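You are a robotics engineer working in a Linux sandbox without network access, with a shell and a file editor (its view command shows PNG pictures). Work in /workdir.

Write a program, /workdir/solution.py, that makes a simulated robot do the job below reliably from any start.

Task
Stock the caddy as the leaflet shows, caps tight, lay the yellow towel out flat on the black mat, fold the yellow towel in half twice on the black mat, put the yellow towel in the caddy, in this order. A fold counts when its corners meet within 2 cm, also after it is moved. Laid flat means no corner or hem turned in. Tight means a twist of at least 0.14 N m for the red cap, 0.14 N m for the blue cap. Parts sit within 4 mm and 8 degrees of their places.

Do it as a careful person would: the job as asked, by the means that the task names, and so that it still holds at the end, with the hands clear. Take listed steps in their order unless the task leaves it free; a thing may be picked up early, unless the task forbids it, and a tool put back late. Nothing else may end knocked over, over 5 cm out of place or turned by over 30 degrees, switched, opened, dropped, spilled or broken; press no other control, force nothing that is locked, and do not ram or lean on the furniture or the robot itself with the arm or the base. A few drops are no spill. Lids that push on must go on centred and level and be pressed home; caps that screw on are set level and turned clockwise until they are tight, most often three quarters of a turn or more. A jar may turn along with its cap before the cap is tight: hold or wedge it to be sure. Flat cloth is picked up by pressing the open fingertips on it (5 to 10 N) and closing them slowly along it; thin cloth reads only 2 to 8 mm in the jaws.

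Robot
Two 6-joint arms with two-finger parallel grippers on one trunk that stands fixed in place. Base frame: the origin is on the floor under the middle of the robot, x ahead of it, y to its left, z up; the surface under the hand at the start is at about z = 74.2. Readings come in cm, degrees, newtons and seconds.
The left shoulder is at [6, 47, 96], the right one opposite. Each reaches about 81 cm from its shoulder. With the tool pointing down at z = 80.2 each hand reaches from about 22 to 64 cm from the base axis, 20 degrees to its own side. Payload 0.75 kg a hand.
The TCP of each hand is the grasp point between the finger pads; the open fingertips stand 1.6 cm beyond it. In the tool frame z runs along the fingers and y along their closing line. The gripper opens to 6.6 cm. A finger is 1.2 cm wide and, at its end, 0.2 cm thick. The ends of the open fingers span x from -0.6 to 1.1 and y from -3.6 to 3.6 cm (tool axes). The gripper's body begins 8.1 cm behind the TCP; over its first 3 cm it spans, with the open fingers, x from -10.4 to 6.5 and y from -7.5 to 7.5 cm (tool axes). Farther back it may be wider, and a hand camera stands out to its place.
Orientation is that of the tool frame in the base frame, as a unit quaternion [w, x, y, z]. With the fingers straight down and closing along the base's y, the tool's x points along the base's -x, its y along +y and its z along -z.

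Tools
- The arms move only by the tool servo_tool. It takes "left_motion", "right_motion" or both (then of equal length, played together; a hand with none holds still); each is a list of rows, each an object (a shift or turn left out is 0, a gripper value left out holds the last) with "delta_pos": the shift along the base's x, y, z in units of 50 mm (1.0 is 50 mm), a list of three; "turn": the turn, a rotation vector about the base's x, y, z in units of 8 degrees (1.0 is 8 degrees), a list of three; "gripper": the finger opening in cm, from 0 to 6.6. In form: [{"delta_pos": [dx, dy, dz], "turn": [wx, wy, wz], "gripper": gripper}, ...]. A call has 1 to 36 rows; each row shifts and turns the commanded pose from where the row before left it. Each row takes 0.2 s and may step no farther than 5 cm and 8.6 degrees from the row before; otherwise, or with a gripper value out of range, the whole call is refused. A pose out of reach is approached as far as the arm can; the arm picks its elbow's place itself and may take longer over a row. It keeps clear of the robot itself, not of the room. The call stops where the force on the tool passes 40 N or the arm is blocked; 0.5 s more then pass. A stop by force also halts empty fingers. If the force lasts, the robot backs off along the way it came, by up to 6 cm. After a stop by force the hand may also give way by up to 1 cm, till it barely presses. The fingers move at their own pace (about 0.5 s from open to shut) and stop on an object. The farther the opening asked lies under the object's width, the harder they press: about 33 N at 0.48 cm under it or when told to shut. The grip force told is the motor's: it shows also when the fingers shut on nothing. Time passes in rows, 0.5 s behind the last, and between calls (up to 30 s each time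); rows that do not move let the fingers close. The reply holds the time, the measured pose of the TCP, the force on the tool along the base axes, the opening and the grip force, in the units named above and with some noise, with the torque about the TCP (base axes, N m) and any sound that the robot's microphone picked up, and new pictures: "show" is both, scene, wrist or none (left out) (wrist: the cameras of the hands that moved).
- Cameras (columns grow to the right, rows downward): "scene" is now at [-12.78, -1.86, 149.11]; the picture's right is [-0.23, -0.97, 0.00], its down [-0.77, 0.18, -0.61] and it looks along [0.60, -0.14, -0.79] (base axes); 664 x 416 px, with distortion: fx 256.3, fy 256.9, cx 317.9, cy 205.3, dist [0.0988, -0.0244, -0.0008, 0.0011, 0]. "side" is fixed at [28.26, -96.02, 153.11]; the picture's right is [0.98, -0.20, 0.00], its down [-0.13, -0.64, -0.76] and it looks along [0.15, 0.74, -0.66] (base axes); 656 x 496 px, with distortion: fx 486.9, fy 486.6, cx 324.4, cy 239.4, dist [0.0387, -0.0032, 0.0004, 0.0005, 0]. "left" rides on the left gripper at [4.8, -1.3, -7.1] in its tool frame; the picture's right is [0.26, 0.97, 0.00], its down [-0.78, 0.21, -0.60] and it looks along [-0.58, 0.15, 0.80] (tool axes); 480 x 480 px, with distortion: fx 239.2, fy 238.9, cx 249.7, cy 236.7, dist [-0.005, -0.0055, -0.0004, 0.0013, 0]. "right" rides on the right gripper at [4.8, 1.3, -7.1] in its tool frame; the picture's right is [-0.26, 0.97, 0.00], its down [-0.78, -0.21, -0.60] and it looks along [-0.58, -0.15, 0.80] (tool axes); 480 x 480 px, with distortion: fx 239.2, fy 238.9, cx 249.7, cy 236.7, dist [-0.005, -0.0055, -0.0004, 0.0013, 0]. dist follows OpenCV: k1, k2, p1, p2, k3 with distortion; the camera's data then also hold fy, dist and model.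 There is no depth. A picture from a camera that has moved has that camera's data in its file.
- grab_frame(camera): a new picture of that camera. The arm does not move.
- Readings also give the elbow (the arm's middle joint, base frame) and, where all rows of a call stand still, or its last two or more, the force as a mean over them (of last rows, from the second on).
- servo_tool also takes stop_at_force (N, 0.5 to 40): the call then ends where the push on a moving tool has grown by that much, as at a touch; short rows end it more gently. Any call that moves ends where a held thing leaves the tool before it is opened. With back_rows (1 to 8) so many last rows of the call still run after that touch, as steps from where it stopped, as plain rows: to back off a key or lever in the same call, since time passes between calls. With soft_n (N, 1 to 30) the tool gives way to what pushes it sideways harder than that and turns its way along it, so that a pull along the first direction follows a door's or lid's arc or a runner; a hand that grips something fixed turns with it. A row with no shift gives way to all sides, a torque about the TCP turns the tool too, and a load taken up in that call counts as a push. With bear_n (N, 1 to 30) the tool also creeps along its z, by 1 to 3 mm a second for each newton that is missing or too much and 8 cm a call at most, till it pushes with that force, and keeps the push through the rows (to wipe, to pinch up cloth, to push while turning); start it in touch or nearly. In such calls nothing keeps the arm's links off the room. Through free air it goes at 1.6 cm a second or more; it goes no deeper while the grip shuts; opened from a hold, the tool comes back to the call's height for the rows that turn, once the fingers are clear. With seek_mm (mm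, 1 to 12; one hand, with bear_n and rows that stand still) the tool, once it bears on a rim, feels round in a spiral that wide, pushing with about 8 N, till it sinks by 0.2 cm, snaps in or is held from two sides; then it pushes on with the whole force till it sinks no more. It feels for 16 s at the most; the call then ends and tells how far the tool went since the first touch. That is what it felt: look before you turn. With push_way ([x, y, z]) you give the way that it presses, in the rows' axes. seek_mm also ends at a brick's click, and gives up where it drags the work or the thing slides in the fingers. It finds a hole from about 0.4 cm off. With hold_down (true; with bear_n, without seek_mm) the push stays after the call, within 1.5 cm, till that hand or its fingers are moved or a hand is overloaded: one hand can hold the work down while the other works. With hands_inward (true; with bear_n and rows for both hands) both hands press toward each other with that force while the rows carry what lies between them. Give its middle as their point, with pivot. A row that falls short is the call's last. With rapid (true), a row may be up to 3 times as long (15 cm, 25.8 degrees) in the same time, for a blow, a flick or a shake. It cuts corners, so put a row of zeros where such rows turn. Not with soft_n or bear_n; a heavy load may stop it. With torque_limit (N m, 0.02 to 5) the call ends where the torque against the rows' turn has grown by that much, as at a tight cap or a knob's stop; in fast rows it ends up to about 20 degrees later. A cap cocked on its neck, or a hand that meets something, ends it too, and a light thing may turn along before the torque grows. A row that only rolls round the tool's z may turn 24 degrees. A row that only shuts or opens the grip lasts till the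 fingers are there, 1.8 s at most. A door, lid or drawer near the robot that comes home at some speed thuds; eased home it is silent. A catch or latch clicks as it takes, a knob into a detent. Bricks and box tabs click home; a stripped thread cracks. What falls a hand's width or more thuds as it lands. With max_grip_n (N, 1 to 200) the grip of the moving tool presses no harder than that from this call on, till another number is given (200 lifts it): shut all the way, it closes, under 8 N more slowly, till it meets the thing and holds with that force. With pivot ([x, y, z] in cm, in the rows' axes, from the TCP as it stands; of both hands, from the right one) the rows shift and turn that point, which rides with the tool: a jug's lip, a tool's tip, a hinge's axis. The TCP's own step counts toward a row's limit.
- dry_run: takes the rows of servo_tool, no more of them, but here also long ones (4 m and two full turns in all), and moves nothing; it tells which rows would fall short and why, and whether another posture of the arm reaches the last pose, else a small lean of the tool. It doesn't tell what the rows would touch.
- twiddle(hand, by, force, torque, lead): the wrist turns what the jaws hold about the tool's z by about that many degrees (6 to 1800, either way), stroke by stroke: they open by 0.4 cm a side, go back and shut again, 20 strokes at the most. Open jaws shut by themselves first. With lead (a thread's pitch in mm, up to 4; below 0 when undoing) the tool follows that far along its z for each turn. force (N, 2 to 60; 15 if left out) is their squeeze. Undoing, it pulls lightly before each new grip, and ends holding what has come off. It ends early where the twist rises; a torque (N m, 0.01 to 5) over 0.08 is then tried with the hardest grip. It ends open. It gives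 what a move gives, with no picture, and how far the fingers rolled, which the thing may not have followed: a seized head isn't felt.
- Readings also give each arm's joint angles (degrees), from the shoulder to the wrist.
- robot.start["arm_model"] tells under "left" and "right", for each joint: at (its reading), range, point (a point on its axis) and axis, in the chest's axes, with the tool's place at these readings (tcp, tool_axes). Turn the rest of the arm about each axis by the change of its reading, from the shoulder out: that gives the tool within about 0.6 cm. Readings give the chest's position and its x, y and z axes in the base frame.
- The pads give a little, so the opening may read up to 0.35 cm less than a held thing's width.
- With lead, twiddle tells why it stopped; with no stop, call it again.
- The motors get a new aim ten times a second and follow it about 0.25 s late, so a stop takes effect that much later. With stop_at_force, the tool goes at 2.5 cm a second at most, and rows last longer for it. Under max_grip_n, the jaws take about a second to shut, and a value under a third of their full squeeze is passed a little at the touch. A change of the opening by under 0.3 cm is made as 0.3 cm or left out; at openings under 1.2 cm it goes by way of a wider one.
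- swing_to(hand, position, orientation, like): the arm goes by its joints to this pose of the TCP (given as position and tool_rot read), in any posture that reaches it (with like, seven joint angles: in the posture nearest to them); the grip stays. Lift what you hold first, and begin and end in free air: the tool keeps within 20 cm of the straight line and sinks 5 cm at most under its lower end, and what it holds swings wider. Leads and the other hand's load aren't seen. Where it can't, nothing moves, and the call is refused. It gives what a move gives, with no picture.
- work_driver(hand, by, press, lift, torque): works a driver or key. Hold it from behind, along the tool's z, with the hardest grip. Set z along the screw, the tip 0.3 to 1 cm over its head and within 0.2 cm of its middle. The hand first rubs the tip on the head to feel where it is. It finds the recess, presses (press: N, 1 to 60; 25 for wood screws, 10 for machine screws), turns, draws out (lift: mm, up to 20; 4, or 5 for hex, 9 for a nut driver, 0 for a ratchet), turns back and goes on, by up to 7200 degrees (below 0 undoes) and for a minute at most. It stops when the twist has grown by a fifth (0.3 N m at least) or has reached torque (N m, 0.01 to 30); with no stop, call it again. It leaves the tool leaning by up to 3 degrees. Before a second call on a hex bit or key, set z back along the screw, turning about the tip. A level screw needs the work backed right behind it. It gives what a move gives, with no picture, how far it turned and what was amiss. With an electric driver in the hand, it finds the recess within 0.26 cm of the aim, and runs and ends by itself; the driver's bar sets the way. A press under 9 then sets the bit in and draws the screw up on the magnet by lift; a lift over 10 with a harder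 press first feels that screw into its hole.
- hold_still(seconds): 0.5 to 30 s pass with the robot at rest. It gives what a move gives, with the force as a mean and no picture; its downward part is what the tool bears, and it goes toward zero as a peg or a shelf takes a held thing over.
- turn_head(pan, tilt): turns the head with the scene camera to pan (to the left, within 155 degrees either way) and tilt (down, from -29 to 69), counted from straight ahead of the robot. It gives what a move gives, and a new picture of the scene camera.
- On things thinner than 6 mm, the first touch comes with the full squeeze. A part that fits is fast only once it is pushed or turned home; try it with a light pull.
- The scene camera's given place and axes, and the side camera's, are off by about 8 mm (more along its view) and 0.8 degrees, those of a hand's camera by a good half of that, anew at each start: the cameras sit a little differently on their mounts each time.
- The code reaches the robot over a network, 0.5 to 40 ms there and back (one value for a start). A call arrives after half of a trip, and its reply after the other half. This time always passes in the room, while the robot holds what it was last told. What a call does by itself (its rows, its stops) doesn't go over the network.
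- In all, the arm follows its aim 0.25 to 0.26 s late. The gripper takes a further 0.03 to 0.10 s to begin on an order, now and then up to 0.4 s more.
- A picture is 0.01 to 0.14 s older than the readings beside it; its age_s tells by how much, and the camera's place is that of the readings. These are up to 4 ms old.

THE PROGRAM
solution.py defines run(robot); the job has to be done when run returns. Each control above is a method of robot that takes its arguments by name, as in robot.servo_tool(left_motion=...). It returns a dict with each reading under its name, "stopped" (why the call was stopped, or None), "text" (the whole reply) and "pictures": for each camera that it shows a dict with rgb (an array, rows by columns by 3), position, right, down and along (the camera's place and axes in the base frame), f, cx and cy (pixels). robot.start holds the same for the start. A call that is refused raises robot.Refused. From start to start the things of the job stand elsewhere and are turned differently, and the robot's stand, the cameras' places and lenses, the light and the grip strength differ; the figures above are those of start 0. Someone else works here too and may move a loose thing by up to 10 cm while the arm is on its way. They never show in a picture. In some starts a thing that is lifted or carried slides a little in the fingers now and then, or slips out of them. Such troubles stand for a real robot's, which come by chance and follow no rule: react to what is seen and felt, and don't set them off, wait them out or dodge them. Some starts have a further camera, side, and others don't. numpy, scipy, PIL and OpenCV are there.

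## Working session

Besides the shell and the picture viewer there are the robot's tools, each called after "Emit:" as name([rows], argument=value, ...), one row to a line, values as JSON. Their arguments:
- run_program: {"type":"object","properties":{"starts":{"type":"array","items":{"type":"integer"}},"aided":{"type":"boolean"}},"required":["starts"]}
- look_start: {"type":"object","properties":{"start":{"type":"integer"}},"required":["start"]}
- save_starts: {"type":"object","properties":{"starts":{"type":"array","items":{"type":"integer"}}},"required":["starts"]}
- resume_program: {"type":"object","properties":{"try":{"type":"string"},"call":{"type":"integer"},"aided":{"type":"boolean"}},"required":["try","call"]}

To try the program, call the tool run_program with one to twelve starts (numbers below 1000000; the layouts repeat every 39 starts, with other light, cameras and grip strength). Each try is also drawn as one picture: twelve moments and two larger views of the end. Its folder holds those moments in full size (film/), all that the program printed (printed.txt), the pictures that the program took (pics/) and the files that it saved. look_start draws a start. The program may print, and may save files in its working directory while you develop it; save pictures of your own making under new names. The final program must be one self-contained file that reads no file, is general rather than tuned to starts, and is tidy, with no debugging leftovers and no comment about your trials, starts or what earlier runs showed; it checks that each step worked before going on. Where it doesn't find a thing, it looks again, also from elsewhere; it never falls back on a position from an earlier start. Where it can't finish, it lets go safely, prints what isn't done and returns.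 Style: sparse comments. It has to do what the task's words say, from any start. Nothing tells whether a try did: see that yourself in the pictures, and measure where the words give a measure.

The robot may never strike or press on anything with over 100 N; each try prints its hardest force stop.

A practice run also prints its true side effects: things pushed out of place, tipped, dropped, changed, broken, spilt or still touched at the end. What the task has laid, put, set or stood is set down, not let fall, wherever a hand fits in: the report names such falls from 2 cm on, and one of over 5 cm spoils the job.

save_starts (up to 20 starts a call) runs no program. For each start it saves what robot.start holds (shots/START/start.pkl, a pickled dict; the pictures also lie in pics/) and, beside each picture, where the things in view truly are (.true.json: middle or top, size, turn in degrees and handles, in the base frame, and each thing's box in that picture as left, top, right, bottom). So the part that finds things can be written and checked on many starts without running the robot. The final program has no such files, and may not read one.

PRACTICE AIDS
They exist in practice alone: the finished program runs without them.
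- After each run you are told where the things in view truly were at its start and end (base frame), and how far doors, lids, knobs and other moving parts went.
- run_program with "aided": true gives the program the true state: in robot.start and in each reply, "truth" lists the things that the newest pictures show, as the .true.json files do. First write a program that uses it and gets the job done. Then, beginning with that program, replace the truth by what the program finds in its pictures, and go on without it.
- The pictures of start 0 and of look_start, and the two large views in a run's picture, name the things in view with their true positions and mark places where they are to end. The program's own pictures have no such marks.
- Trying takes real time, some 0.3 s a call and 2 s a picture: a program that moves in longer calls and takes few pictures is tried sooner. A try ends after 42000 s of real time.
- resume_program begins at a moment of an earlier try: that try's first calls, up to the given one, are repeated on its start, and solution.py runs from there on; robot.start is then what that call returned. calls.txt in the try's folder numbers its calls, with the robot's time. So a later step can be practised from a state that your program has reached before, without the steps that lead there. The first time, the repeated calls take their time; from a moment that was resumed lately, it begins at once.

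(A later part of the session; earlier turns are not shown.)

```bash
cd /workdir; cat src/10_base.py src/30_rig.py
```

```text
"""Stocks the caddy, then lays out, folds and stows the towel. Centimetres, degrees, newtons."""
import math
from collections import namedtuple

import cv2
import numpy as np
from scipy.ndimage import map_coordinates
from scipy.optimize import least_squares
from scipy.spatial.transform import Rotation

TABLE, MAT_TOP, CADDY_TOP, CADDY_FLOOR = 74.0, 74.2, 77.65, 74.4
MAT_SIZE = (42.0, 44.0)
RING_INNER, RING_OUTER, RING_SPACING, RINGS_TO_BAY = 2.514, 3.175, 11.58, 14.47
BOTTLE_RADIUS, NECK_RADIUS, MOUTH_RADIUS = 2.4, 1.7, 1.45
BOTTLE_HEIGHT, SHOULDER_HEIGHT, LABEL_HEIGHT = 8.6, 6.3, 5.85
CAP_RADIUS, CAP_HEIGHT = 2.1, 1.6
COLOURS = ("red", "blue")

UPPER_ARM, FOREARM, HAND, UPPER_ARM_BEND = 30.58, 30.0, 19.97, 11.25
FULL_REACH, WIDE_OPEN = 79.0, 6.6
JOINT_SLACK = np.array([0.15, 0.9, 0.6, 0.0, 0.3, 0.1])
UP = np.array([0.0, 0.0, 1.0])
DOWN = [0, 0, -1]
TIP = np.array([0.3, 0.0, 1.6])
# One finger's outline as its camera sees it: tool frame, y counted from the pad.
FINGER = np.array([[1.264, 1.41, -1.0], [0.827, 0.016, 1.6], [-0.211, 0.0, 1.6], [-1.109, 0.24, -1.0]])


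class Failure(Exception):
    """A step did not work."""


# ---------------------------------------------------------------- geometry

def vec(*values):
    return np.array(values, float)


def norm(v):
    return float(np.linalg.norm(v))


def unit(v):
    return np.asarray(v, float) / max(norm(v), 1e-9)


def at_height(point, z):
    return vec(point[0], point[1], z)


def span(a, b):
    return math.hypot(a[0] - b[0], a[1] - b[1])


def heading(angle):
    return vec(math.cos(math.radians(angle)), math.sin(math.radians(angle)), 0)


def bearing(v):
    return math.degrees(math.atan2(v[1], v[0]))


def wrap(angle, period=360.0):
    return (angle + period / 2) % period - period / 2


def rot(x, y, z):
    return Rotation.from_rotvec([x, y, z], degrees=True).as_matrix()


def rotvec(matrix):
    return Rotation.from_matrix(matrix).as_rotvec(degrees=True)


def ramp(value, low, high):
    return np.clip((value - low) / (high - low), 0, 1)


def tool(yaw, lean=0.0):
    """Fingers down, their tips swung out by `lean` toward `yaw`; they close across that way."""
    return rot(0, 0, yaw) @ rot(0, -lean, 0) @ np.diag([-1.0, 1.0, -1.0])


def circle(radius, z=0.0, count=48):
    a = np.linspace(0, 2 * np.pi, count, endpoint=False)
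    return np.column_stack([radius * np.cos(a), radius * np.sin(a), np.full(count, z)])


def line(a, b, count, margin=0.04):
    return np.asarray(a, float) + np.subtract(b, a) * np.linspace(margin, 1 - margin, count)[:, None]


class Pose(namedtuple("Pose", "p R")):
    def at(self, local):
        return self.p + np.asarray(local) @ self.R.T

    def local(self, point):
        return (np.asarray(point) - self.p) @ self.R

    def carry(self, other):
        return Pose(self.at(other.p), self.R @ other.R)

    def relative(self, other):
        return Pose(self.local(other.p), self.R.T @ other.R)

    def shifted(self, shift):
        return Pose(self.p + shift, self.R)

    def raised(self, rise):
        return self.shifted(rise * UP)

    def nudged(self, change):
        return Pose(self.p + change[:3], rot(*change[3:]) @ self.R)

    def to(self, other):
        return np.r_[other.p - self.p, rotvec(other.R @ self.R.T)]


def placing(local, point, R):
    """The pose with axes R that brings its own point `local` to `point`."""
    return Pose(point - R @ local, R)


def upright(point, yaw=0.0):
    return Pose(np.asarray(point, float), rot(0, 0, yaw))


# ---------------------------------------------------------------- the robot

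def camera_pose(picture):
    axes = np.column_stack([picture["right"], picture["down"], picture["along"]])
    return Pose(vec(*picture["position"]), Rotation.from_matrix(axes).as_matrix())


class Arm:
    """`read` and `aim` are poses as the motors count them; all others are true poses."""

    def __init__(self, name, side):
        self.name, self.side, self.shoulder = name, side, vec(6, 47 * side, 96)
        self.offsets, self.drift = np.zeros(6), np.zeros(6)
        self.mount = self.cast = self.read = self.aim = self.width = None
        self.parked = Pose(vec(22, 54 * side, 106), tool(15 * side))

    def joints(self, pose):
        wrist = pose.p - HAND * pose.R[:, 2] - self.shoulder
        d = min(norm(wrist), UPPER_ARM + FOREARM - 1e-6)
        inner = math.degrees(math.acos((UPPER_ARM ** 2 + d * d - FOREARM ** 2) / (2 * UPPER_ARM * d)))
        bend = math.degrees(math.acos((d * d - UPPER_ARM ** 2 - FOREARM ** 2) / (2 * UPPER_ARM * FOREARM)))
        upper = math.degrees(math.atan2(math.hypot(*wrist[:2]), wrist[2])) - inner
        hand = (rot(0, 0, bearing(wrist)) @ rot(0, upper + bend, 0)).T @ pose.R
        roll, pitch = bearing(hand[:, 2]), math.degrees(math.acos(np.clip(hand[2, 2], -1, 1)))
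        if abs(roll) > 90:
            roll, pitch = wrap(roll + 180), -pitch
        twist = bearing(((rot(0, 0, roll) @ rot(0, pitch, 0)).T @ hand)[:, 0])
        return vec(bearing(wrist), upper - UPPER_ARM_BEND, bend + UPPER_ARM_BEND, roll, pitch, twist)

    def forward(self, q):
        upper, fore = (rot(0, 0, q[0]) @ rot(0, angle, 0) for angle in (q[1] + UPPER_ARM_BEND, q[1] + q[2]))
        R = fore @ rot(0, 0, q[3]) @ rot(0, q[4], 0) @ rot(0, 0, q[5])
        return Pose(self.shoulder + UPPER_ARM * upper[:, 2] + FOREARM * fore[:, 2] + HAND * R[:, 2], R)

    @property
    def pose(self):
        return self.forward(self.joints(self.read) + self.offsets)

    def reaches(self, pose):
        q = self.joints(pose)
        return -95 < q[1] < 66 and 32 < q[2] < 165 and 12 < q[4] < 120 and abs(q[5]) < 165

    def outward(self, point):
        return bearing(point - self.shoulder)

    def facing(self, point, lean=0.0, turn=0.0, local=0 * TIP, slant=0 * UP):
        """The pose with `local` at `point` and the least outward lean, from `lean` on, that is in reach."""
        way = self.outward(point)
        for angle in np.arange(lean, 100, 2.0):
            pose = placing(local, point, rot(*np.cross(slant + angle * heading(way), UP)) @ tool(way + turn))
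            if self.reaches(pose):
                return pose
        raise Failure(f"the {self.name} hand can't reach that far")

    def standing(self, point, yaw):
        """The pose with both fingertips at `point` that faces as nearly `yaw` as the reach allows."""
        options = [(abs(wrap(turn, 180)) + 0.8 * abs(lean - 6) + 20 * (abs(turn) > 90), turn, lean)
                   for turn in range(-180, 180, 10) for lean in range(-24, 37, 3)
                   if abs(wrap(yaw + turn - self.outward(point))) < 125]
        for cost, turn, lean in sorted(options):
            pose = placing(TIP, point, tool(yaw + turn, lean))
            if self.reaches(pose) and self.reaches(pose.raised(7)):
                return pose, cost
        return None, math.inf


class Rig:
    def __init__(self, robot):
        self.robot = robot
        self.arms = self.left, self.right = Arm("left", 1), Arm("right", -1)
        self.scene_error, self.scene_cast = np.zeros(6), None
        self.note(robot.start)
        for arm in self.arms:
            arm.aim = arm.read

    def note(self, reply):
        for arm in self.arms:
            w, x, y, z = reply[arm.name + "_tool_rot"]
            arm.read = Pose(vec(*reply[arm.name + "_position"]), Rotation.from_quat([x, y, z, w]).as_matrix())
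            arm.width = reply[arm.name + "_grip_width"]
        return reply

    def play(self, rows, **options):
        count = len(next(iter(rows.values())))
        for first in range(0, count, 36):
            motions = {arm.name + "_motion": rows[arm][first:first + 36] for arm in rows}
            reply = self.note(self.robot.servo_tool(**motions, **options))
            LOG[-1]["aim"] = {arm.name: tuple(arm.aim) for arm in self.arms}  #dbg
            if reply["stopped"]:
                break
        for arm in rows:
            if reply["stopped"]:
                arm.aim = arm.read
            elif "bear_n" in options:
                arm.aim = Pose(at_height(arm.aim.p, arm.read.p[2]), arm.aim.R)
        return reply

    def command(self, paths, step=4.5, grip=None, **options):
        """Takes the arms, in step with each other, through poses as the motors count them."""
        rows = {arm: [] for arm in paths}
        for goals in zip(*paths.values()):
            legs = [(goal.p - arm.aim.p, rotvec(goal.R @ arm.aim.R.T)) for arm, goal in zip(paths, goals)]
            sweep = 24.0 if options.get("rapid") else 8.4
            count = max(max(1, math.ceil(norm(shift) / step), math.ceil(norm(turn) / sweep)) for shift, turn in legs)
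            for arm, goal, (shift, turn) in zip(paths, goals, legs):
                row = {"delta_pos": (shift / count / 5).tolist(), "turn": (turn / count / 8).tolist()}
                if grip is not None:
                    row["gripper"] = grip
                rows[arm] += [row] * count
                way = arm.joints(goal) - arm.joints(arm.aim)
                arm.aim, arm.drift = goal, np.clip(arm.drift + way / (JOINT_SLACK + 0.01), -1, 1)
        reply = self.play(rows, **options)
        if reply["stopped"] and not {"bear_n", "torque_limit", "stop_at_force"} & set(options):
            raise Failure(reply["stopped"])
        return reply

    def move(self, paths, **options):
        return self.command({arm: [arm.forward(arm.joints(pose) - arm.offsets) for pose in path]
                             for arm, path in paths.items()}, **options)

    def steer(self, goals, **options):
        """Moves each joint by what is left of its way, and by its slack where it turns round."""
        aims = {}
        for arm, goal in goals.items():
            way = arm.joints(goal) - arm.offsets - arm.joints(arm.read)
            slack = JOINT_SLACK * (np.sign(way) - arm.drift) * 0.6 * (abs(way) > 0.15)
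            aims[arm] = [arm.forward(arm.joints(arm.aim) + way + slack)]
        return self.command(aims, **options)

    def descend(self, goals, *rises):
        for rise in rises:
            if rise == rises[-1] or any(arm.pose.p[2] > goal.p[2] + rise + 0.2 for arm, goal in goals.items()):
                self.steer({arm: goal.raised(rise) for arm, goal in goals.items()}, step=2.0)

    def settle(self, goals, tolerance, tries=3):
        for _ in range(tries):
            if max(norm(goal.p - arm.pose.p) for arm, goal in goals.items()) > tolerance:
                self.steer(goals)

    def travel(self, goals, height, **options):
        """Up, across at no less than `height`, and down."""
        paths = {}
        for arm, goal in goals.items():
            start, end = (pose.raised(max(height - pose.p[2], 0)) for pose in (arm.pose, goal))
            start, end = (pose if arm.reaches(pose) else arm.facing(pose.p) for pose in (start, end))
            middle = Pose((start.p + end.p) / 2, arm.forward((arm.joints(start) + arm.joints(end)) / 2).R)
            paths[arm] = [start, middle, end, goal, goal]
        self.move(paths, **options)
        for arm in goals:
            arm.aim = arm.aim.nudged(0.5 * arm.aim.to(arm.read))

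    def jaws(self, arms, *widths, **options):
        return self.play({arm: [{"gripper": float(width)} for width in widths] for arm in arms}, **options)

    def press(self, arms, force, rows, **options):
        return self.play({arm: [{"delta_pos": [0, 0, 0]}] * rows for arm in arms}, bear_n=force, push_way=DOWN, **options)

    def park(self, *arms, **options):
        goals = {arm: arm.parked for arm in arms if norm(arm.pose.p - arm.parked.p) > 4}
        if goals:
            self.travel(goals, 96, **options)

    def picture(self, camera):
        return self.robot.grab_frame(camera=camera)["pictures"][camera]

    def look(self, arm, hide_fingers=True):
        view = View(self.picture(arm.name), arm.pose.carry(arm.mount), arm.cast)
        if hide_fingers:
            view.hide_fingers(arm.pose, arm.width)
        return view

    def overview(self):
        picture = self.picture("scene")
        return View(picture, camera_pose(picture).nudged(self.scene_error), self.scene_cast)

    def search(self, find, name):
        """Looks over the worktop from the head, then from the hands, till find(view) gives something."""
        self.park(*self.arms)
        found = find(self.overview())
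        for arm, y in ((self.left, 30), (self.left, 8), (self.right, -18), (self.right, -48)):
            if found is None:
                self.travel({arm: arm.facing(vec(40, y, 106))}, 96)
                found = find(self.look(arm))
                self.park(arm)
        if found is None:
            raise Failure(f"the {name} is not in sight")
        return found

    def calibrate(self):
        """Finds the mat, and from its edges how far the joints and the cameras are off."""
        self.move({arm: [arm.pose.raised(8), arm.parked] for arm in self.arms}, grip=WIDE_OPEN)
        for pan, tilt in ((-25, 40), (15, 40), (-6, 48))[::-1]:
            picture = self.note(self.robot.turn_head(pan=pan, tilt=tilt))["pictures"]["scene"]
            self.scene_cast = colour_cast(picture["rgb"])
            scene = View(picture, camera_pose(picture), self.scene_cast)
            mat = spot_mat(scene)
            if mat:
                break
        else:
            raise Failure("the black mat is not in sight")
        shots = [shot for arm in self.arms for shot in self.shots_of_mat(arm, mat)]

        def model(x):
            placed = upright(mat.p + vec(x[0], x[1], 0), x[2])
            edges = mat_edges(scene, placed, scene.pose.nudged(x[3:9]))
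            for arm, q, view in shots:
                offsets = x[9:15] if arm is self.left else x[15:21]
                edges += mat_edges(view, placed, arm.forward(q + offsets).carry(arm.mount))
            return edges

        spread = [2, 2, 1.5] + [0.9] * 6 + [0.7, 1, 1, 1.5, 1.5, 4] * 2
        x, quality = fit_edges(model, spread, (40, 30, 20, 12, 7, 4, 3))
        note("cal", x, quality, mat.p + vec(x[0], x[1], 0) - truth("black mat", "top"))  #dbg
        self.scene_error, self.left.offsets, self.right.offsets = x[3:9], x[9:15], x[15:21]
        return upright(mat.p + vec(x[0], x[1], 0), x[2])

    def shots_of_mat(self, arm, mat):
        taken = []
        for swing, turn, z in ((-8, 20, 101), (10, -20, 95), (0, 0, 90)):
            way = heading(arm.outward(mat.p) + swing * arm.side)
            point = at_height(arm.shoulder + way * min(span(mat.p, arm.shoulder) - 8, 50), z)
            self.travel({arm: arm.facing(point, -8, turn * arm.side)}, 96)
            taken.append((arm.read, self.picture(arm.name)))
        self.park(arm)
        read, picture = taken[0]
        rgb = np.mean([shot["rgb"] for _, shot in taken], 0).astype(np.uint8)
        arm.cast = colour_cast(np.vstack([shot["rgb"] for _, shot in taken]))
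        arm.mount = fit_mount(View({**picture, "rgb": rgb}, read.relative(camera_pose(picture)), arm.cast), arm.width)
        note("mount", arm.name, arm.mount.p)  #dbg
        shots = []
        for read, picture in taken:
            view = View(picture, read.carry(arm.mount), arm.cast)
            view.hide_fingers(read, arm.width)
            shots.append((arm, arm.joints(read), view))
        return shots
```

```bash
cd /workdir; cat src/50_cloth.py; cat dev/e4.py; cat src/90_main.py
```

```text
# ---------------------------------------------------------------- the towel

TOWEL = 32.0
CLOTH = MAT_TOP + 0.2
RELEASE = 3.0
TABLETOP = Chart((16, -72), (76, 58), 0.25)


class Shape:
    """The towel's outline, seen from above."""

    def __init__(self, chart, contour):
        self.cell = chart.cell
        self.rim = np.column_stack([chart.low + contour[:, 0, ::-1] * chart.cell, np.full(len(contour), CLOTH)])
        self.inside = chart.xy[cv2.drawContours(np.zeros(chart.xy.shape[:2], np.uint8), [contour], 0, 1, -1) > 0]
        self.area = len(self.inside) * chart.cell ** 2

    def around(self, point, radius=3.5):
        """The bearing into the cloth from a point of its rim, and the angle that it fills there."""
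        near = self.inside[np.linalg.norm(self.inside - point[:2], axis=1) < radius]
        return bearing(near.mean(0) - point[:2]), 360 * len(near) * self.cell ** 2 / (math.pi * radius ** 2)

    def nearest(self, point):
        return self.rim[np.linalg.norm(self.rim - point, axis=1).argmin()]

    def tip(self, way, near=None, within=4.0):
        """The point of the rim that lies farthest back against the bearing `way`."""
        depth = self.rim @ heading(way)
        if near is not None:
            depth = depth + 3 * np.maximum(np.linalg.norm(self.rim - near, axis=1) - within, 0)
        return self.rim[depth.argmin()]

    def corners(self):
        """Near right, far right, far left and near left, and the bearing of the sides that run ahead."""
        ahead = wrap(cv2.minAreaRect(self.rim[:, :2].astype(np.float32))[2], 90)
        return [self.tip(ahead + 45 + 90 * k) for k in range(4)], ahead

    def stray(self, corners):
        """How far the rim strays from the quadrilateral."""
        polygon = np.array(corners, np.float32)[:, :2].copy()
        return max(abs(cv2.pointPolygonTest(polygon, (float(x), float(y)), True)) for x, y, _ in self.rim)


def spot_towel(view, chart=TABLETOP):
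    hue = chart.lay(view, view.share["yellow"], CLOTH) > 0.5
    if hue.sum() * chart.cell ** 2 < 3:
        return None
    paint = chart.lay(view, view.field["yellow"], CLOTH)
    mask = (hue & (paint > 0.3 * np.median(paint[hue]))).astype(np.uint8)
    return Shape(chart, max(cv2.findContours(mask, cv2.RETR_EXTERNAL, cv2.CHAIN_APPROX_NONE)[0], key=cv2.contourArea))


class Hold:
    """A pinch by a corner or an edge; `way` is the bearing from that point of the rim into the cloth."""
    hover = 7.0

    def __init__(self, point, way, corner=True, inset=None, yaw=None, opening=4.0):
        self.point, self.way, self.corner, self.opening = point, way, corner, opening
        self.inset = (2.2 if corner else 1.3) * heading(way) if inset is None else inset
        self.yaw = way if yaw is None else yaw

    def standing(self, arm):
        return arm.standing(at_height(self.point + self.inset, MAT_TOP), self.yaw)

    def pose(self, arm):
        pose = self.standing(arm)[0]
        if pose is None:
            raise Failure(f"the {arm.name} hand can't reach the towel")
        return pose

    def find(self, view, within=3.5):
        shape = spot_towel(view, Chart(self.point - 9, self.point + 9, 0.1))
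        point = shape and (shape.tip(self.way, self.point, within) if self.corner else shape.nearest(self.point))
        if shape is None or span(point, self.point) > within + 2:
            raise Failure("the towel is not where it was")
        note("find", point - self.point, wrap(shape.around(point)[0] - self.way), shape.around(point)[1])  #dbg
        self.point = point


class Tab(Hold):
    """A pinch that pushes the rim up against the outer finger; `into` is the bearing on which it closes."""

    def __init__(self, point, way, into, yaw, depth, aside=0.0, opening=3.4, lean=6.0, corner=True):
        super().__init__(point, way, corner, (depth - opening / 2) * heading(into) + aside, yaw, opening)
        self.into, self.lean = into, lean

    def standing(self, arm):
        for lean in np.arange(self.lean, 37, 3):
            pose = placing(TIP, at_height(self.point + self.inset, MAT_TOP), tool(self.yaw, lean))
            if arm.reaches(pose):
                return pose, 0
        return super().standing(arm)

    @property
    def grip(self):
        """Where the inner finger has met the cloth, counted from the rim's point."""
        return self.inset + (self.opening / 2 - 0.2) * heading(self.into)


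def fingertips(arm):
    return arm.pose.at(TIP)


class Folder:
    def __init__(self, rig, mat, bay):
        self.rig, self.mat, self.bay = rig, mat, bay
        self.near = mat.p[0] - MAT_SIZE[0] / 2
        self.held, self.splay = {}, 0.0

    def holding(self, arm, point, turn):
        return arm.facing(point, 0 if self.splay else 4, turn, TIP, vec(0, -arm.side * self.splay, 0))

    def survey(self):
        shape = self.rig.search(spot_towel, "towel")
        report("survey", shape)  #dbg
        return shape

    def glance(self):
        shape = spot_towel(self.rig.overview())
        if shape is None:
            raise Failure("the towel is not in sight")
        report("glance", shape)  #dbg
        return shape

    def pinch(self, holds):
        rig = self.rig
        rig.travel({arm: hold.pose(arm).raised(hold.hover) for arm, hold in holds.items()}, 88, grip=WIDE_OPEN)
        for arm, hold in holds.items():
            hold.find(rig.look(arm))
        goals = {arm: hold.pose(arm) for arm, hold in holds.items()}
        rig.play({arm: [{"gripper": hold.opening}] for arm, hold in holds.items()})
        rig.steer({arm: goal.raised(3) for arm, goal in goals.items()}, step=2.0)
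        rig.descend(goals, 1.4, 0.5)
        note("at", *(arm.pose.to(goal)[:3] for arm, goal in goals.items()), *(hold.standing(arm)[1] for arm, hold in holds.items()))  #dbg
        t0 = LOG[-1]["reply"].get("clock")  #dbg
        rig.press(holds, 6, 4)
        note("pressed", LOG[-1]["reply"]["clock"] - t0, *(arm.pose.to(goal)[:3] for arm, goal in goals.items()))  #dbg
        for arm, hold in holds.items():
            hold.inset = at_height(fingertips(arm) - hold.point, 0)
        rows = [{"delta_pos": [0, 0, 0]}] * 2 + [{"gripper": 0}] * 2
        rig.play({arm: rows for arm in holds}, bear_n=6, push_way=DOWN, max_grip_n=30)
        note("shut", LOG[-1]["reply"]["clock"] - t0, *(arm.pose.to(goal)[:3] for arm, goal in goals.items()), *(arm.width for arm in holds), LOG[-1]["reply"]["stopped"])  #dbg
        for arm, hold in holds.items():
            self.held[arm] = fingertips(arm), wrap(bearing(arm.pose.R[:, 1]) - 90 - arm.outward(hold.point))
            snap(rig, arm, "shut")  #dbg
        self.lead({arm: [(self.held[arm][0] + 3 * UP, None)] for arm in holds}, 1.5)

    def lead(self, ways, step=3.0):
        """Leads the fingertips that hold the towel along straight legs, given as (point, yaw)."""
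        paths = {arm: [] for arm in ways}
        for stops in zip(*ways.values()):
            excess = sum(heading(arm.outward(point)) * max(norm(point - arm.shoulder) - FULL_REACH, 0)
                         for arm, (point, _) in zip(ways, stops))
            stops = [(point - excess, yaw) for point, yaw in stops]
            count = max(1, *(math.ceil(norm(point - self.held[arm][0]) / step) for arm, (point, _) in zip(ways, stops)))
            for arm, (point, yaw) in zip(ways, stops):
                start, was = self.held[arm]
                turn = was if yaw is None else np.clip(wrap(yaw - arm.outward(point)), -150, 150)
                paths[arm] += [self.holding(arm, start + (point - start) * k, was + (turn - was) * k)
                               for k in np.arange(1, count + 1) / count]
                self.held[arm] = point, turn
        self.rig.move(paths, step=4.9)
        note("led", *(fingertips(arm) for arm in ways), *(arm.width for arm in self.held))  #dbg
        if not all(0.06 < arm.width < 1.4 for arm in self.held):
            raise Failure("the towel is not in the fingers")

    def release(self, *arms, at=None, rise=0.4, lift=7.0):
        rig = self.rig
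        goals = {arm: self.holding(arm, at_height((at or {}).get(arm, self.held[arm][0]), MAT_TOP + rise), self.held[arm][1])
                 for arm in arms}
        rig.descend(goals, 0.8, 0.0)
        if at:
            rig.settle(goals, 0.3, 2)
        for arm in arms: snap(rig, arm, "down")  #dbg
        rig.jaws(arms, RELEASE)
        note("open", *(fingertips(arm) - goal.at(TIP) for arm, goal in goals.items()))  #dbg
        for arm in arms:
            del self.held[arm]
        self.guide({arm: goal.at(TIP) + lift * UP for arm, goal in goals.items()})
        for arm in arms: snap(rig, arm, "freed")  #dbg

    def guide(self, points):
        """Takes empty fingertips to these points and keeps the way that they face."""
        self.rig.steer({arm: self.holding(arm, point, wrap(bearing(arm.pose.R[:, 1]) - 90 - arm.outward(point)))
                        for arm, point in points.items()}, step=2.0)

    def smooth(self, spots, way):
        """The hindmost finger pushes a raised hem over, along the bearing `way`, and pats it down at the spot."""
        ahead = heading(way)
        for back, height in ((3.2, 2.2), (1.6, 1.7), (0.4, 0.8)):
            self.guide({arm: at_height(spot, CLOTH + height) + (arm.width / 2 - back) * ahead for arm, spot in spots.items()})
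            note("stroke", *(fingertips(arm) - spot - arm.width / 2 * ahead for arm, spot in spots.items()))  #dbg
        self.rig.press(spots, 2, 3)
        note("pat", *(fingertips(arm) - spot - arm.width / 2 * ahead for arm, spot in spots.items()))  #dbg
        for arm in spots: snap(self.rig, arm, "pat")  #dbg
        self.guide({arm: fingertips(arm) + 6 * UP for arm in spots})
        for arm in spots: snap(self.rig, arm, "patted")  #dbg

    def drop(self):
        """After a failure: whatever is still held is lowered onto the table and let go."""
        for arm in self.held:
            self.held[arm] = fingertips(arm), self.held[arm][1]
        for arm in [arm for arm in self.held if arm.width < 0.06]:
            del self.held[arm]
        if self.held:
            spots = {arm: vec(np.clip(point[0], self.near + 12, self.near + 24), arm.side * np.clip(arm.side * point[1], 4, 24), CLOTH + 3)
                     for arm, (point, _) in self.held.items()}
            self.rig.travel({arm: arm.facing(spot, 4, self.held[arm][1], TIP) for arm, spot in spots.items()}, 84)
            self.held = {arm: (spot, self.held[arm][1]) for arm, spot in spots.items()}
            self.release(*self.held)
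        self.rig.jaws(self.rig.arms, 3.0)

    def trail(self, arm):
        """Hangs the towel from one hand and draws it out across the table, so that a corner trails."""
        point, x = self.held[arm][0], self.near + 14
        start = vec(x, -14 * arm.side, CLOTH + 47)
        self.lead({arm: [(0.75 * at_height(point, CLOTH + 26) + 0.25 * at_height(start, CLOTH + 26), None),
                         (start, -70 * arm.side), (start, None)]}, 4.5)
        snap(self.rig, None, "hang")  #dbg
        self.lead({arm: [(vec(x, 8 * arm.side, CLOTH + 32), None), (vec(x, 31 * arm.side, CLOTH + 11), -70 * arm.side)]})
        shape = self.glance()
        tail = shape.tip(90 * arm.side)
        return shape, Hold(tail, shape.around(tail)[0])

    def beside(self, arm, shape, tail):
        """A hold on one of the edges that meet at the tail."""
        count, options = len(shape.rim), []
        for step in (1, -1):
            rim = shape.rim[(np.linalg.norm(shape.rim - tail.point, axis=1).argmin() + step * np.arange(count)) % count]
            rim = rim[:(np.linalg.norm(rim - tail.point, axis=1) > 9.5).argmax() + 1]
            bend = abs(np.cross(unit(rim[-1] - rim[0]), rim - rim[0])[:, 2]).max()
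            hold = Hold(rim[-1], shape.around(rim[-1])[0], corner=False)
            options.append((hold.standing(arm)[1] + 25 * bend, step, hold))
            note("beside", rim[-1], bend, options[-1][0])  #dbg
        return min(options)[2]

    def lay(self, start, way, apart, depth, end=2.0):
        """Both hands hang the towel over `start` and lay it down, going along the bearing `way`."""
        ahead, across = heading(way), heading(wrap(way, 180) + 90)
        legs = [(0, depth + 6), (0, depth + 6), (0, depth + 2), (0.3, depth - 4), (0.85, 3 + end), (1, end)]
        ways = {}
        for arm in self.rig.arms:
            base, yaw = at_height(start, CLOTH) + across * arm.side * apart / 2, bearing(-across * arm.side) + OPT["yaw"] * arm.side
            first = 0.7 * at_height(self.held[arm][0], CLOTH + 18) + 0.3 * (base + 18 * UP)
            ways[arm] = [(first, None)] + [(base + ahead * share * (depth + 4) + height * UP, yaw) for share, height in legs]
        self.lead({arm: way[:3] for arm, way in ways.items()}, 4.0)
        snap(self.rig, None, "hang")  #dbg
        self.lead({arm: way[3:] for arm, way in ways.items()})
        return {arm: way[-1][0] for arm, way in ways.items()}

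    def apart(self):
        return norm(self.held[self.rig.left][0] - self.held[self.rig.right][0])

    def lay_away(self, apart):
        self.lay(vec(self.near + 3, -3, 0), 0, apart, TOWEL - 3)
        self.release(*self.rig.arms)

    def spread(self, shape):
        """Gets two neighbouring corners into the hands, and lays the towel open by them."""
        rig, options = self.rig, []
        for point in shape.rim[::4]:
            way, angle = shape.around(point)
            if angle < 150:
                arm = min(rig.arms, key=lambda one: span(point, one.shoulder))
                cost = angle + 6 * max(span(point, arm.shoulder) - 58, 0) + 60 * sum(span(point, p) < 3 for p in self.tried)
                options.append((cost - 4 * span(point, shape.inside.mean(0)), len(options), arm, Hold(point, way)))
        arm, hold = min(options)[2:]
        self.tried.append(hold.point)
        self.pinch({arm: hold})
        for swaps_left in (2, 1, 0):
            other = rig.arms[arm is rig.left]
            shape, tail = self.trail(arm)
            note("kite", norm(fingertips(arm) - tail.point), tail.point, tail.way, shape.around(tail.point)[1])  #dbg
            if norm(fingertips(arm) - tail.point) > 1.15 * TOWEL or not swaps_left:
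                break
            self.lead({arm: [(vec(self.near + 14, 26 * arm.side, CLOTH + 2), None)]})
            self.release(arm)
            rig.park(arm)
            self.pinch({other: tail})
            arm = other
        self.pinch({other: self.beside(other, shape, tail)})
        way = -15 * other.side
        self.lay(vec(self.near + 3, 9 * other.side, 0), way, self.apart(), 0.82 * TOWEL, 3.0)
        self.release(other)
        rig.park(other)
        shape = self.glance()
        corner = shape.tip(way)
        hold = Hold(corner, shape.around(corner)[0])
        note("second", corner, hold.way, shape.around(corner)[1], norm(corner - fingertips(arm)))  #dbg
        self.pinch({other: hold})
        self.lay_away(np.clip(self.apart(), 24, TOWEL - 3))

    def near_holds(self, corners, ahead):
        if OPT["hem"]:  #dbg
            return {arm: Hold(corner, ahead - 45 * arm.side, inset=1.7 * heading(ahead) + 1.3 * heading(ahead - 90 * arm.side), yaw=ahead - 90 * arm.side, opening=3.0) for arm, corner in zip(self.rig.arms, (corners[3], corners[0]))}  #dbg
        return {arm: Hold(corner, ahead - 45 * arm.side, inset=1.9 * heading(ahead - 45 * arm.side), opening=3.2)
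                for arm, corner in zip(self.rig.arms, (corners[3], corners[0]))}

    def flatten(self):
        """Gives the corners and the bearing of the towel, once it lies flat on the mat."""
        self.tried = []
        for _ in range(OPT["rounds"]):
            try:
                shape = self.survey()
                corners, ahead = shape.corners()
                sides = [span(corners[k - 1], corners[k]) for k in range(4)]
                diagonals = [span(corners[k], corners[k + 2]) / math.sqrt(2) for k in (0, 1)]
                angles = [shape.around(corner)[1] for corner in corners]
                on_mat = all((abs(self.mat.local(corner)[:2]) < vec(*MAT_SIZE) / 2).all() for corner in corners)
                note("state", shape.area, ahead, vec(*sides), vec(*diagonals), vec(*angles), shape.stray(corners), on_mat)  #dbg
                flat = min(sides + diagonals) > max(TOWEL - 4, max(sides + diagonals) - 2.5) and shape.stray(corners) < 1.3 and max(angles) < 120
                if flat and on_mat and abs(ahead) < 12 and corners[3][1] < 6:
                    return corners, ahead
                holds = self.near_holds(corners, ahead)
                if sides[0] < TOWEL - 8 or shape.area < 0.65 * TOWEL ** 2 or any(hold.standing(arm)[1] > 60 for arm, hold in holds.items()):
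                    self.spread(shape)
                    continue
                self.pinch(holds)
                if sides[0] < TOWEL - 4 or max(angles[0], angles[3]) > 122:
                    self.lay_away(self.apart())
                else:
                    y = np.clip(-13, self.mat.p[1] - 3.5, self.mat.p[1] + 4)
                    ends = self.lay(vec(self.near + TOWEL + 4.7, y, 0), 180, self.apart() - 0.3, TOWEL - 3)
                    self.release(*self.rig.arms, at=ends)
            except Failure as failure:
                note("FAIL", failure)  #dbg
                self.drop()
        raise Failure("the towel doesn't come to lie flat")

    def fold(self, holds, marks, way, length, draw):
        """Folds the held edge over onto `marks`, after drawing the towel back by `draw`."""
        ahead = heading(way)
        self.pinch(holds)
        starts = {arm: at_height(hold.point + hold.inset, CLOTH) for arm, hold in holds.items()}
        legs = [(3.8 - draw, 10), (length / 2 - draw - 3.5, length / 2 - 4), (length - draw - 9.5, 6)]
        self.lead({arm: [(start + along * ahead + height * UP, holds[arm].yaw) for along, height in legs]
                   for arm, start in starts.items()}, 2.0)
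        snap(self.rig, None, "over")  #dbg
        ends, spots = {}, {}
        for arm, mark in marks.items():
            mark.point = mark.point - draw * ahead
            mark.find(self.rig.look(arm), 3.0)
            inset = holds[arm].inset
            aside = inset - (inset @ ahead) * ahead
            ends[arm] = mark.point + aside - (inset @ ahead + holds[arm].opening / 2) * ahead
            spots[arm] = mark.point + 1.1 * unit(aside) - 1.0 * ahead
            note("end", mark.point, inset, ends[arm])  #dbg
        self.lead({arm: [(at_height(end, CLOTH + 2), holds[arm].yaw)] for arm, end in ends.items()}, 1.5)
        self.release(*holds, at=ends, rise=0.8, lift=2.0)
        self.smooth(spots, way)

    def drape(self, holds, turn, hem, way, length):
        """Hangs the towel by two corners, lays its lower half from `hem` along `way`, and comes back over it."""
        self.pinch(holds)
        spin, ahead, across = rot(0, 0, turn), heading(way), heading(way + 90)
        grips = {arm: spin @ hold.grip for arm, hold in holds.items()}
        left, right = self.rig.arms
        apart = span(holds[left].point + holds[left].grip, holds[right].point + holds[right].grip)
        drop = length - np.mean([grip @ ahead for grip in grips.values()])
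        middle = at_height(self.held[left][0] + self.held[right][0], 2 * CLOTH) / 2

        def both(centre, share=1.0):
            side = heading(way + 90 - turn * (1 - share)) * apart / 2
            return {arm: (centre + arm.side * side, hold.yaw + turn * share) for arm, hold in holds.items()}

        def follow(stops, step=3.0):
            self.lead({arm: [stop[arm] for stop in stops] for arm in holds}, step)

        hem = at_height(hem, CLOTH)
        raised = middle + 10 * heading(way - turn) + (drop + 4) * UP
        hanging = hem - ahead + (drop + 4) * UP
        follow([both(middle + 4 * heading(way - turn) + 14 * UP, 0)]
               + [both(raised + (hanging - raised) * k, k) for k in (0, 0.25, 0.5, 0.75, 1, 1, 1)])
        snap(self.rig, None, "hang")  #dbg
        half = length / 2
        follow([both(hem + u * ahead + h * UP) for u, h in ((0, drop + 1), (9, drop - 7), (half + 4.5, drop - half - 1.5))], 2.0)
        snap(self.rig, None, "laid")  #dbg
        follow([both(hem + u * ahead + h * UP) for u, h in ((half - 2, drop - half - 3), (10.5, 7))], 2.0)
        snap(self.rig, None, "over")  #dbg
        ends = {}
        for arm, (point, _) in both(hem + 1.5 * ahead).items():
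            mark = Hold(point - (grips[arm] @ across) * across, way - 45 * arm.side)
            mark.find(self.rig.look(arm), 5.0)
            ends[arm] = mark.point + grips[arm]
            note("end", mark.point, grips[arm], ends[arm])  #dbg
        note("apart", apart, span(ends[left], ends[right]))  #dbg
        self.lead({arm: [(at_height(end, CLOTH + 2.2), holds[arm].yaw + turn)] for arm, end in ends.items()}, 1.5)
        self.release(*holds, at=ends, rise=0.7)

    def fold_twice(self, corners, ahead):
        left, right = self.rig.arms
        marks = {left: Hold(corners[2], ahead - 135), right: Hold(corners[1], ahead + 135)}
        self.fold(self.near_holds(corners, ahead), marks, ahead, span(corners[0], corners[1]), 12.0)
        corners, ahead = self.survey().corners()
        note("half", vec(*(span(corners[k - 1], corners[k]) for k in range(4))), ahead)  #dbg
        start, end = (corners[2] + corners[3]) / 2, (corners[0] + corners[1]) / 2
        hold = Hold(start, ahead - 90, False, OPT["in2"] * heading(ahead - 90), ahead, 4.0)
        self.fold({right: hold}, {right: Hold(end, ahead + 90, False)}, ahead - 90, span(start, end), 0.0)
        corners, ahead = self.survey().corners()
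        note("quarter", vec(*(span(corners[k - 1], corners[k]) for k in range(4))), ahead)  #dbg
        return corners, ahead

    def stow(self, corners, ahead):
        arm, edge = self.rig.right, (corners[1] + corners[2]) / 2
        self.pinch({arm: Tab(edge, ahead + 180, ahead + 180, ahead + 90, 3.6, opening=4.8, corner=False)})
        floor, across = at_height(self.bay, CADDY_FLOOR), vec(0, 1, 0)
        self.lead({arm: [(at_height(edge - vec(5, 0, 0), CLOTH + 10), None), (at_height(edge - vec(8, 0, 0), CLOTH + 22), None),
                         (floor + 12 * across + 22 * UP, 0), (floor + 8 * across + 20 * UP, 0), (floor + 8 * across + 20 * UP, 0)]})
        snap(self.rig, None, "hang")  #dbg
        self.lead({arm: [(floor + 8 * across + 15 * UP, 0), (floor + 2 * across + 8 * UP, 0), (floor - 4 * across + 3 * UP, 0),
                         (floor - 6.5 * across + 1.8 * UP, 0)]}, 1.5)
        snap(self.rig, None, "laid")  #dbg
        self.release(arm, rise=1.0)
        self.survey()


def go(rig, mat, f):
    left, right = rig.arms
    corners, ahead = f.survey().corners()
    holds = {left: Tab(corners[3], ahead - 45, ahead - 45, ahead - 135, 3.3, opening=3.8),
             right: Tab(corners[0], ahead + 45, ahead, ahead - 90, 2.5, 1.1 * heading(ahead + 90), opening=3.2, lean=0)}
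    f.drape(holds, 90 - ahead, vec(f.near + 18, -16, 0), 90, 32.0)
    corners, ahead = f.survey().corners()
    note("half", vec(*(span(corners[k - 1], corners[k]) for k in range(4))), ahead)
    f.splay = 27
    holds = {arm: Tab(corner, ahead - 45 * arm.side, ahead, ahead - 90 * arm.side, 2.8, 1.1 * heading(ahead - 90 * arm.side), opening=4.0, lean=27)
             for arm, corner in ((left, corners[3]), (right, corners[0]))}
    f.drape(holds, -ahead, vec(f.near + 6, -10, 0), 0, 32.0)
    f.splay = 0
    corners, ahead = f.survey().corners()
    note("quarter", vec(*(span(corners[k - 1], corners[k]) for k in range(4))), ahead)
    f.stow(corners, ahead)
def run(robot):
    rig = Rig(robot)
    mat = rig.calibrate()
    choose(rig)  #dbg
    stocker = Stocker(rig, mat)
    stocker.stock()
    folder = Folder(rig, mat, sum(stocker.wells.values()) / 2 - vec(RINGS_TO_BAY, 0, 0))
    folder.stow(*folder.fold_twice(*folder.flatten()))
```

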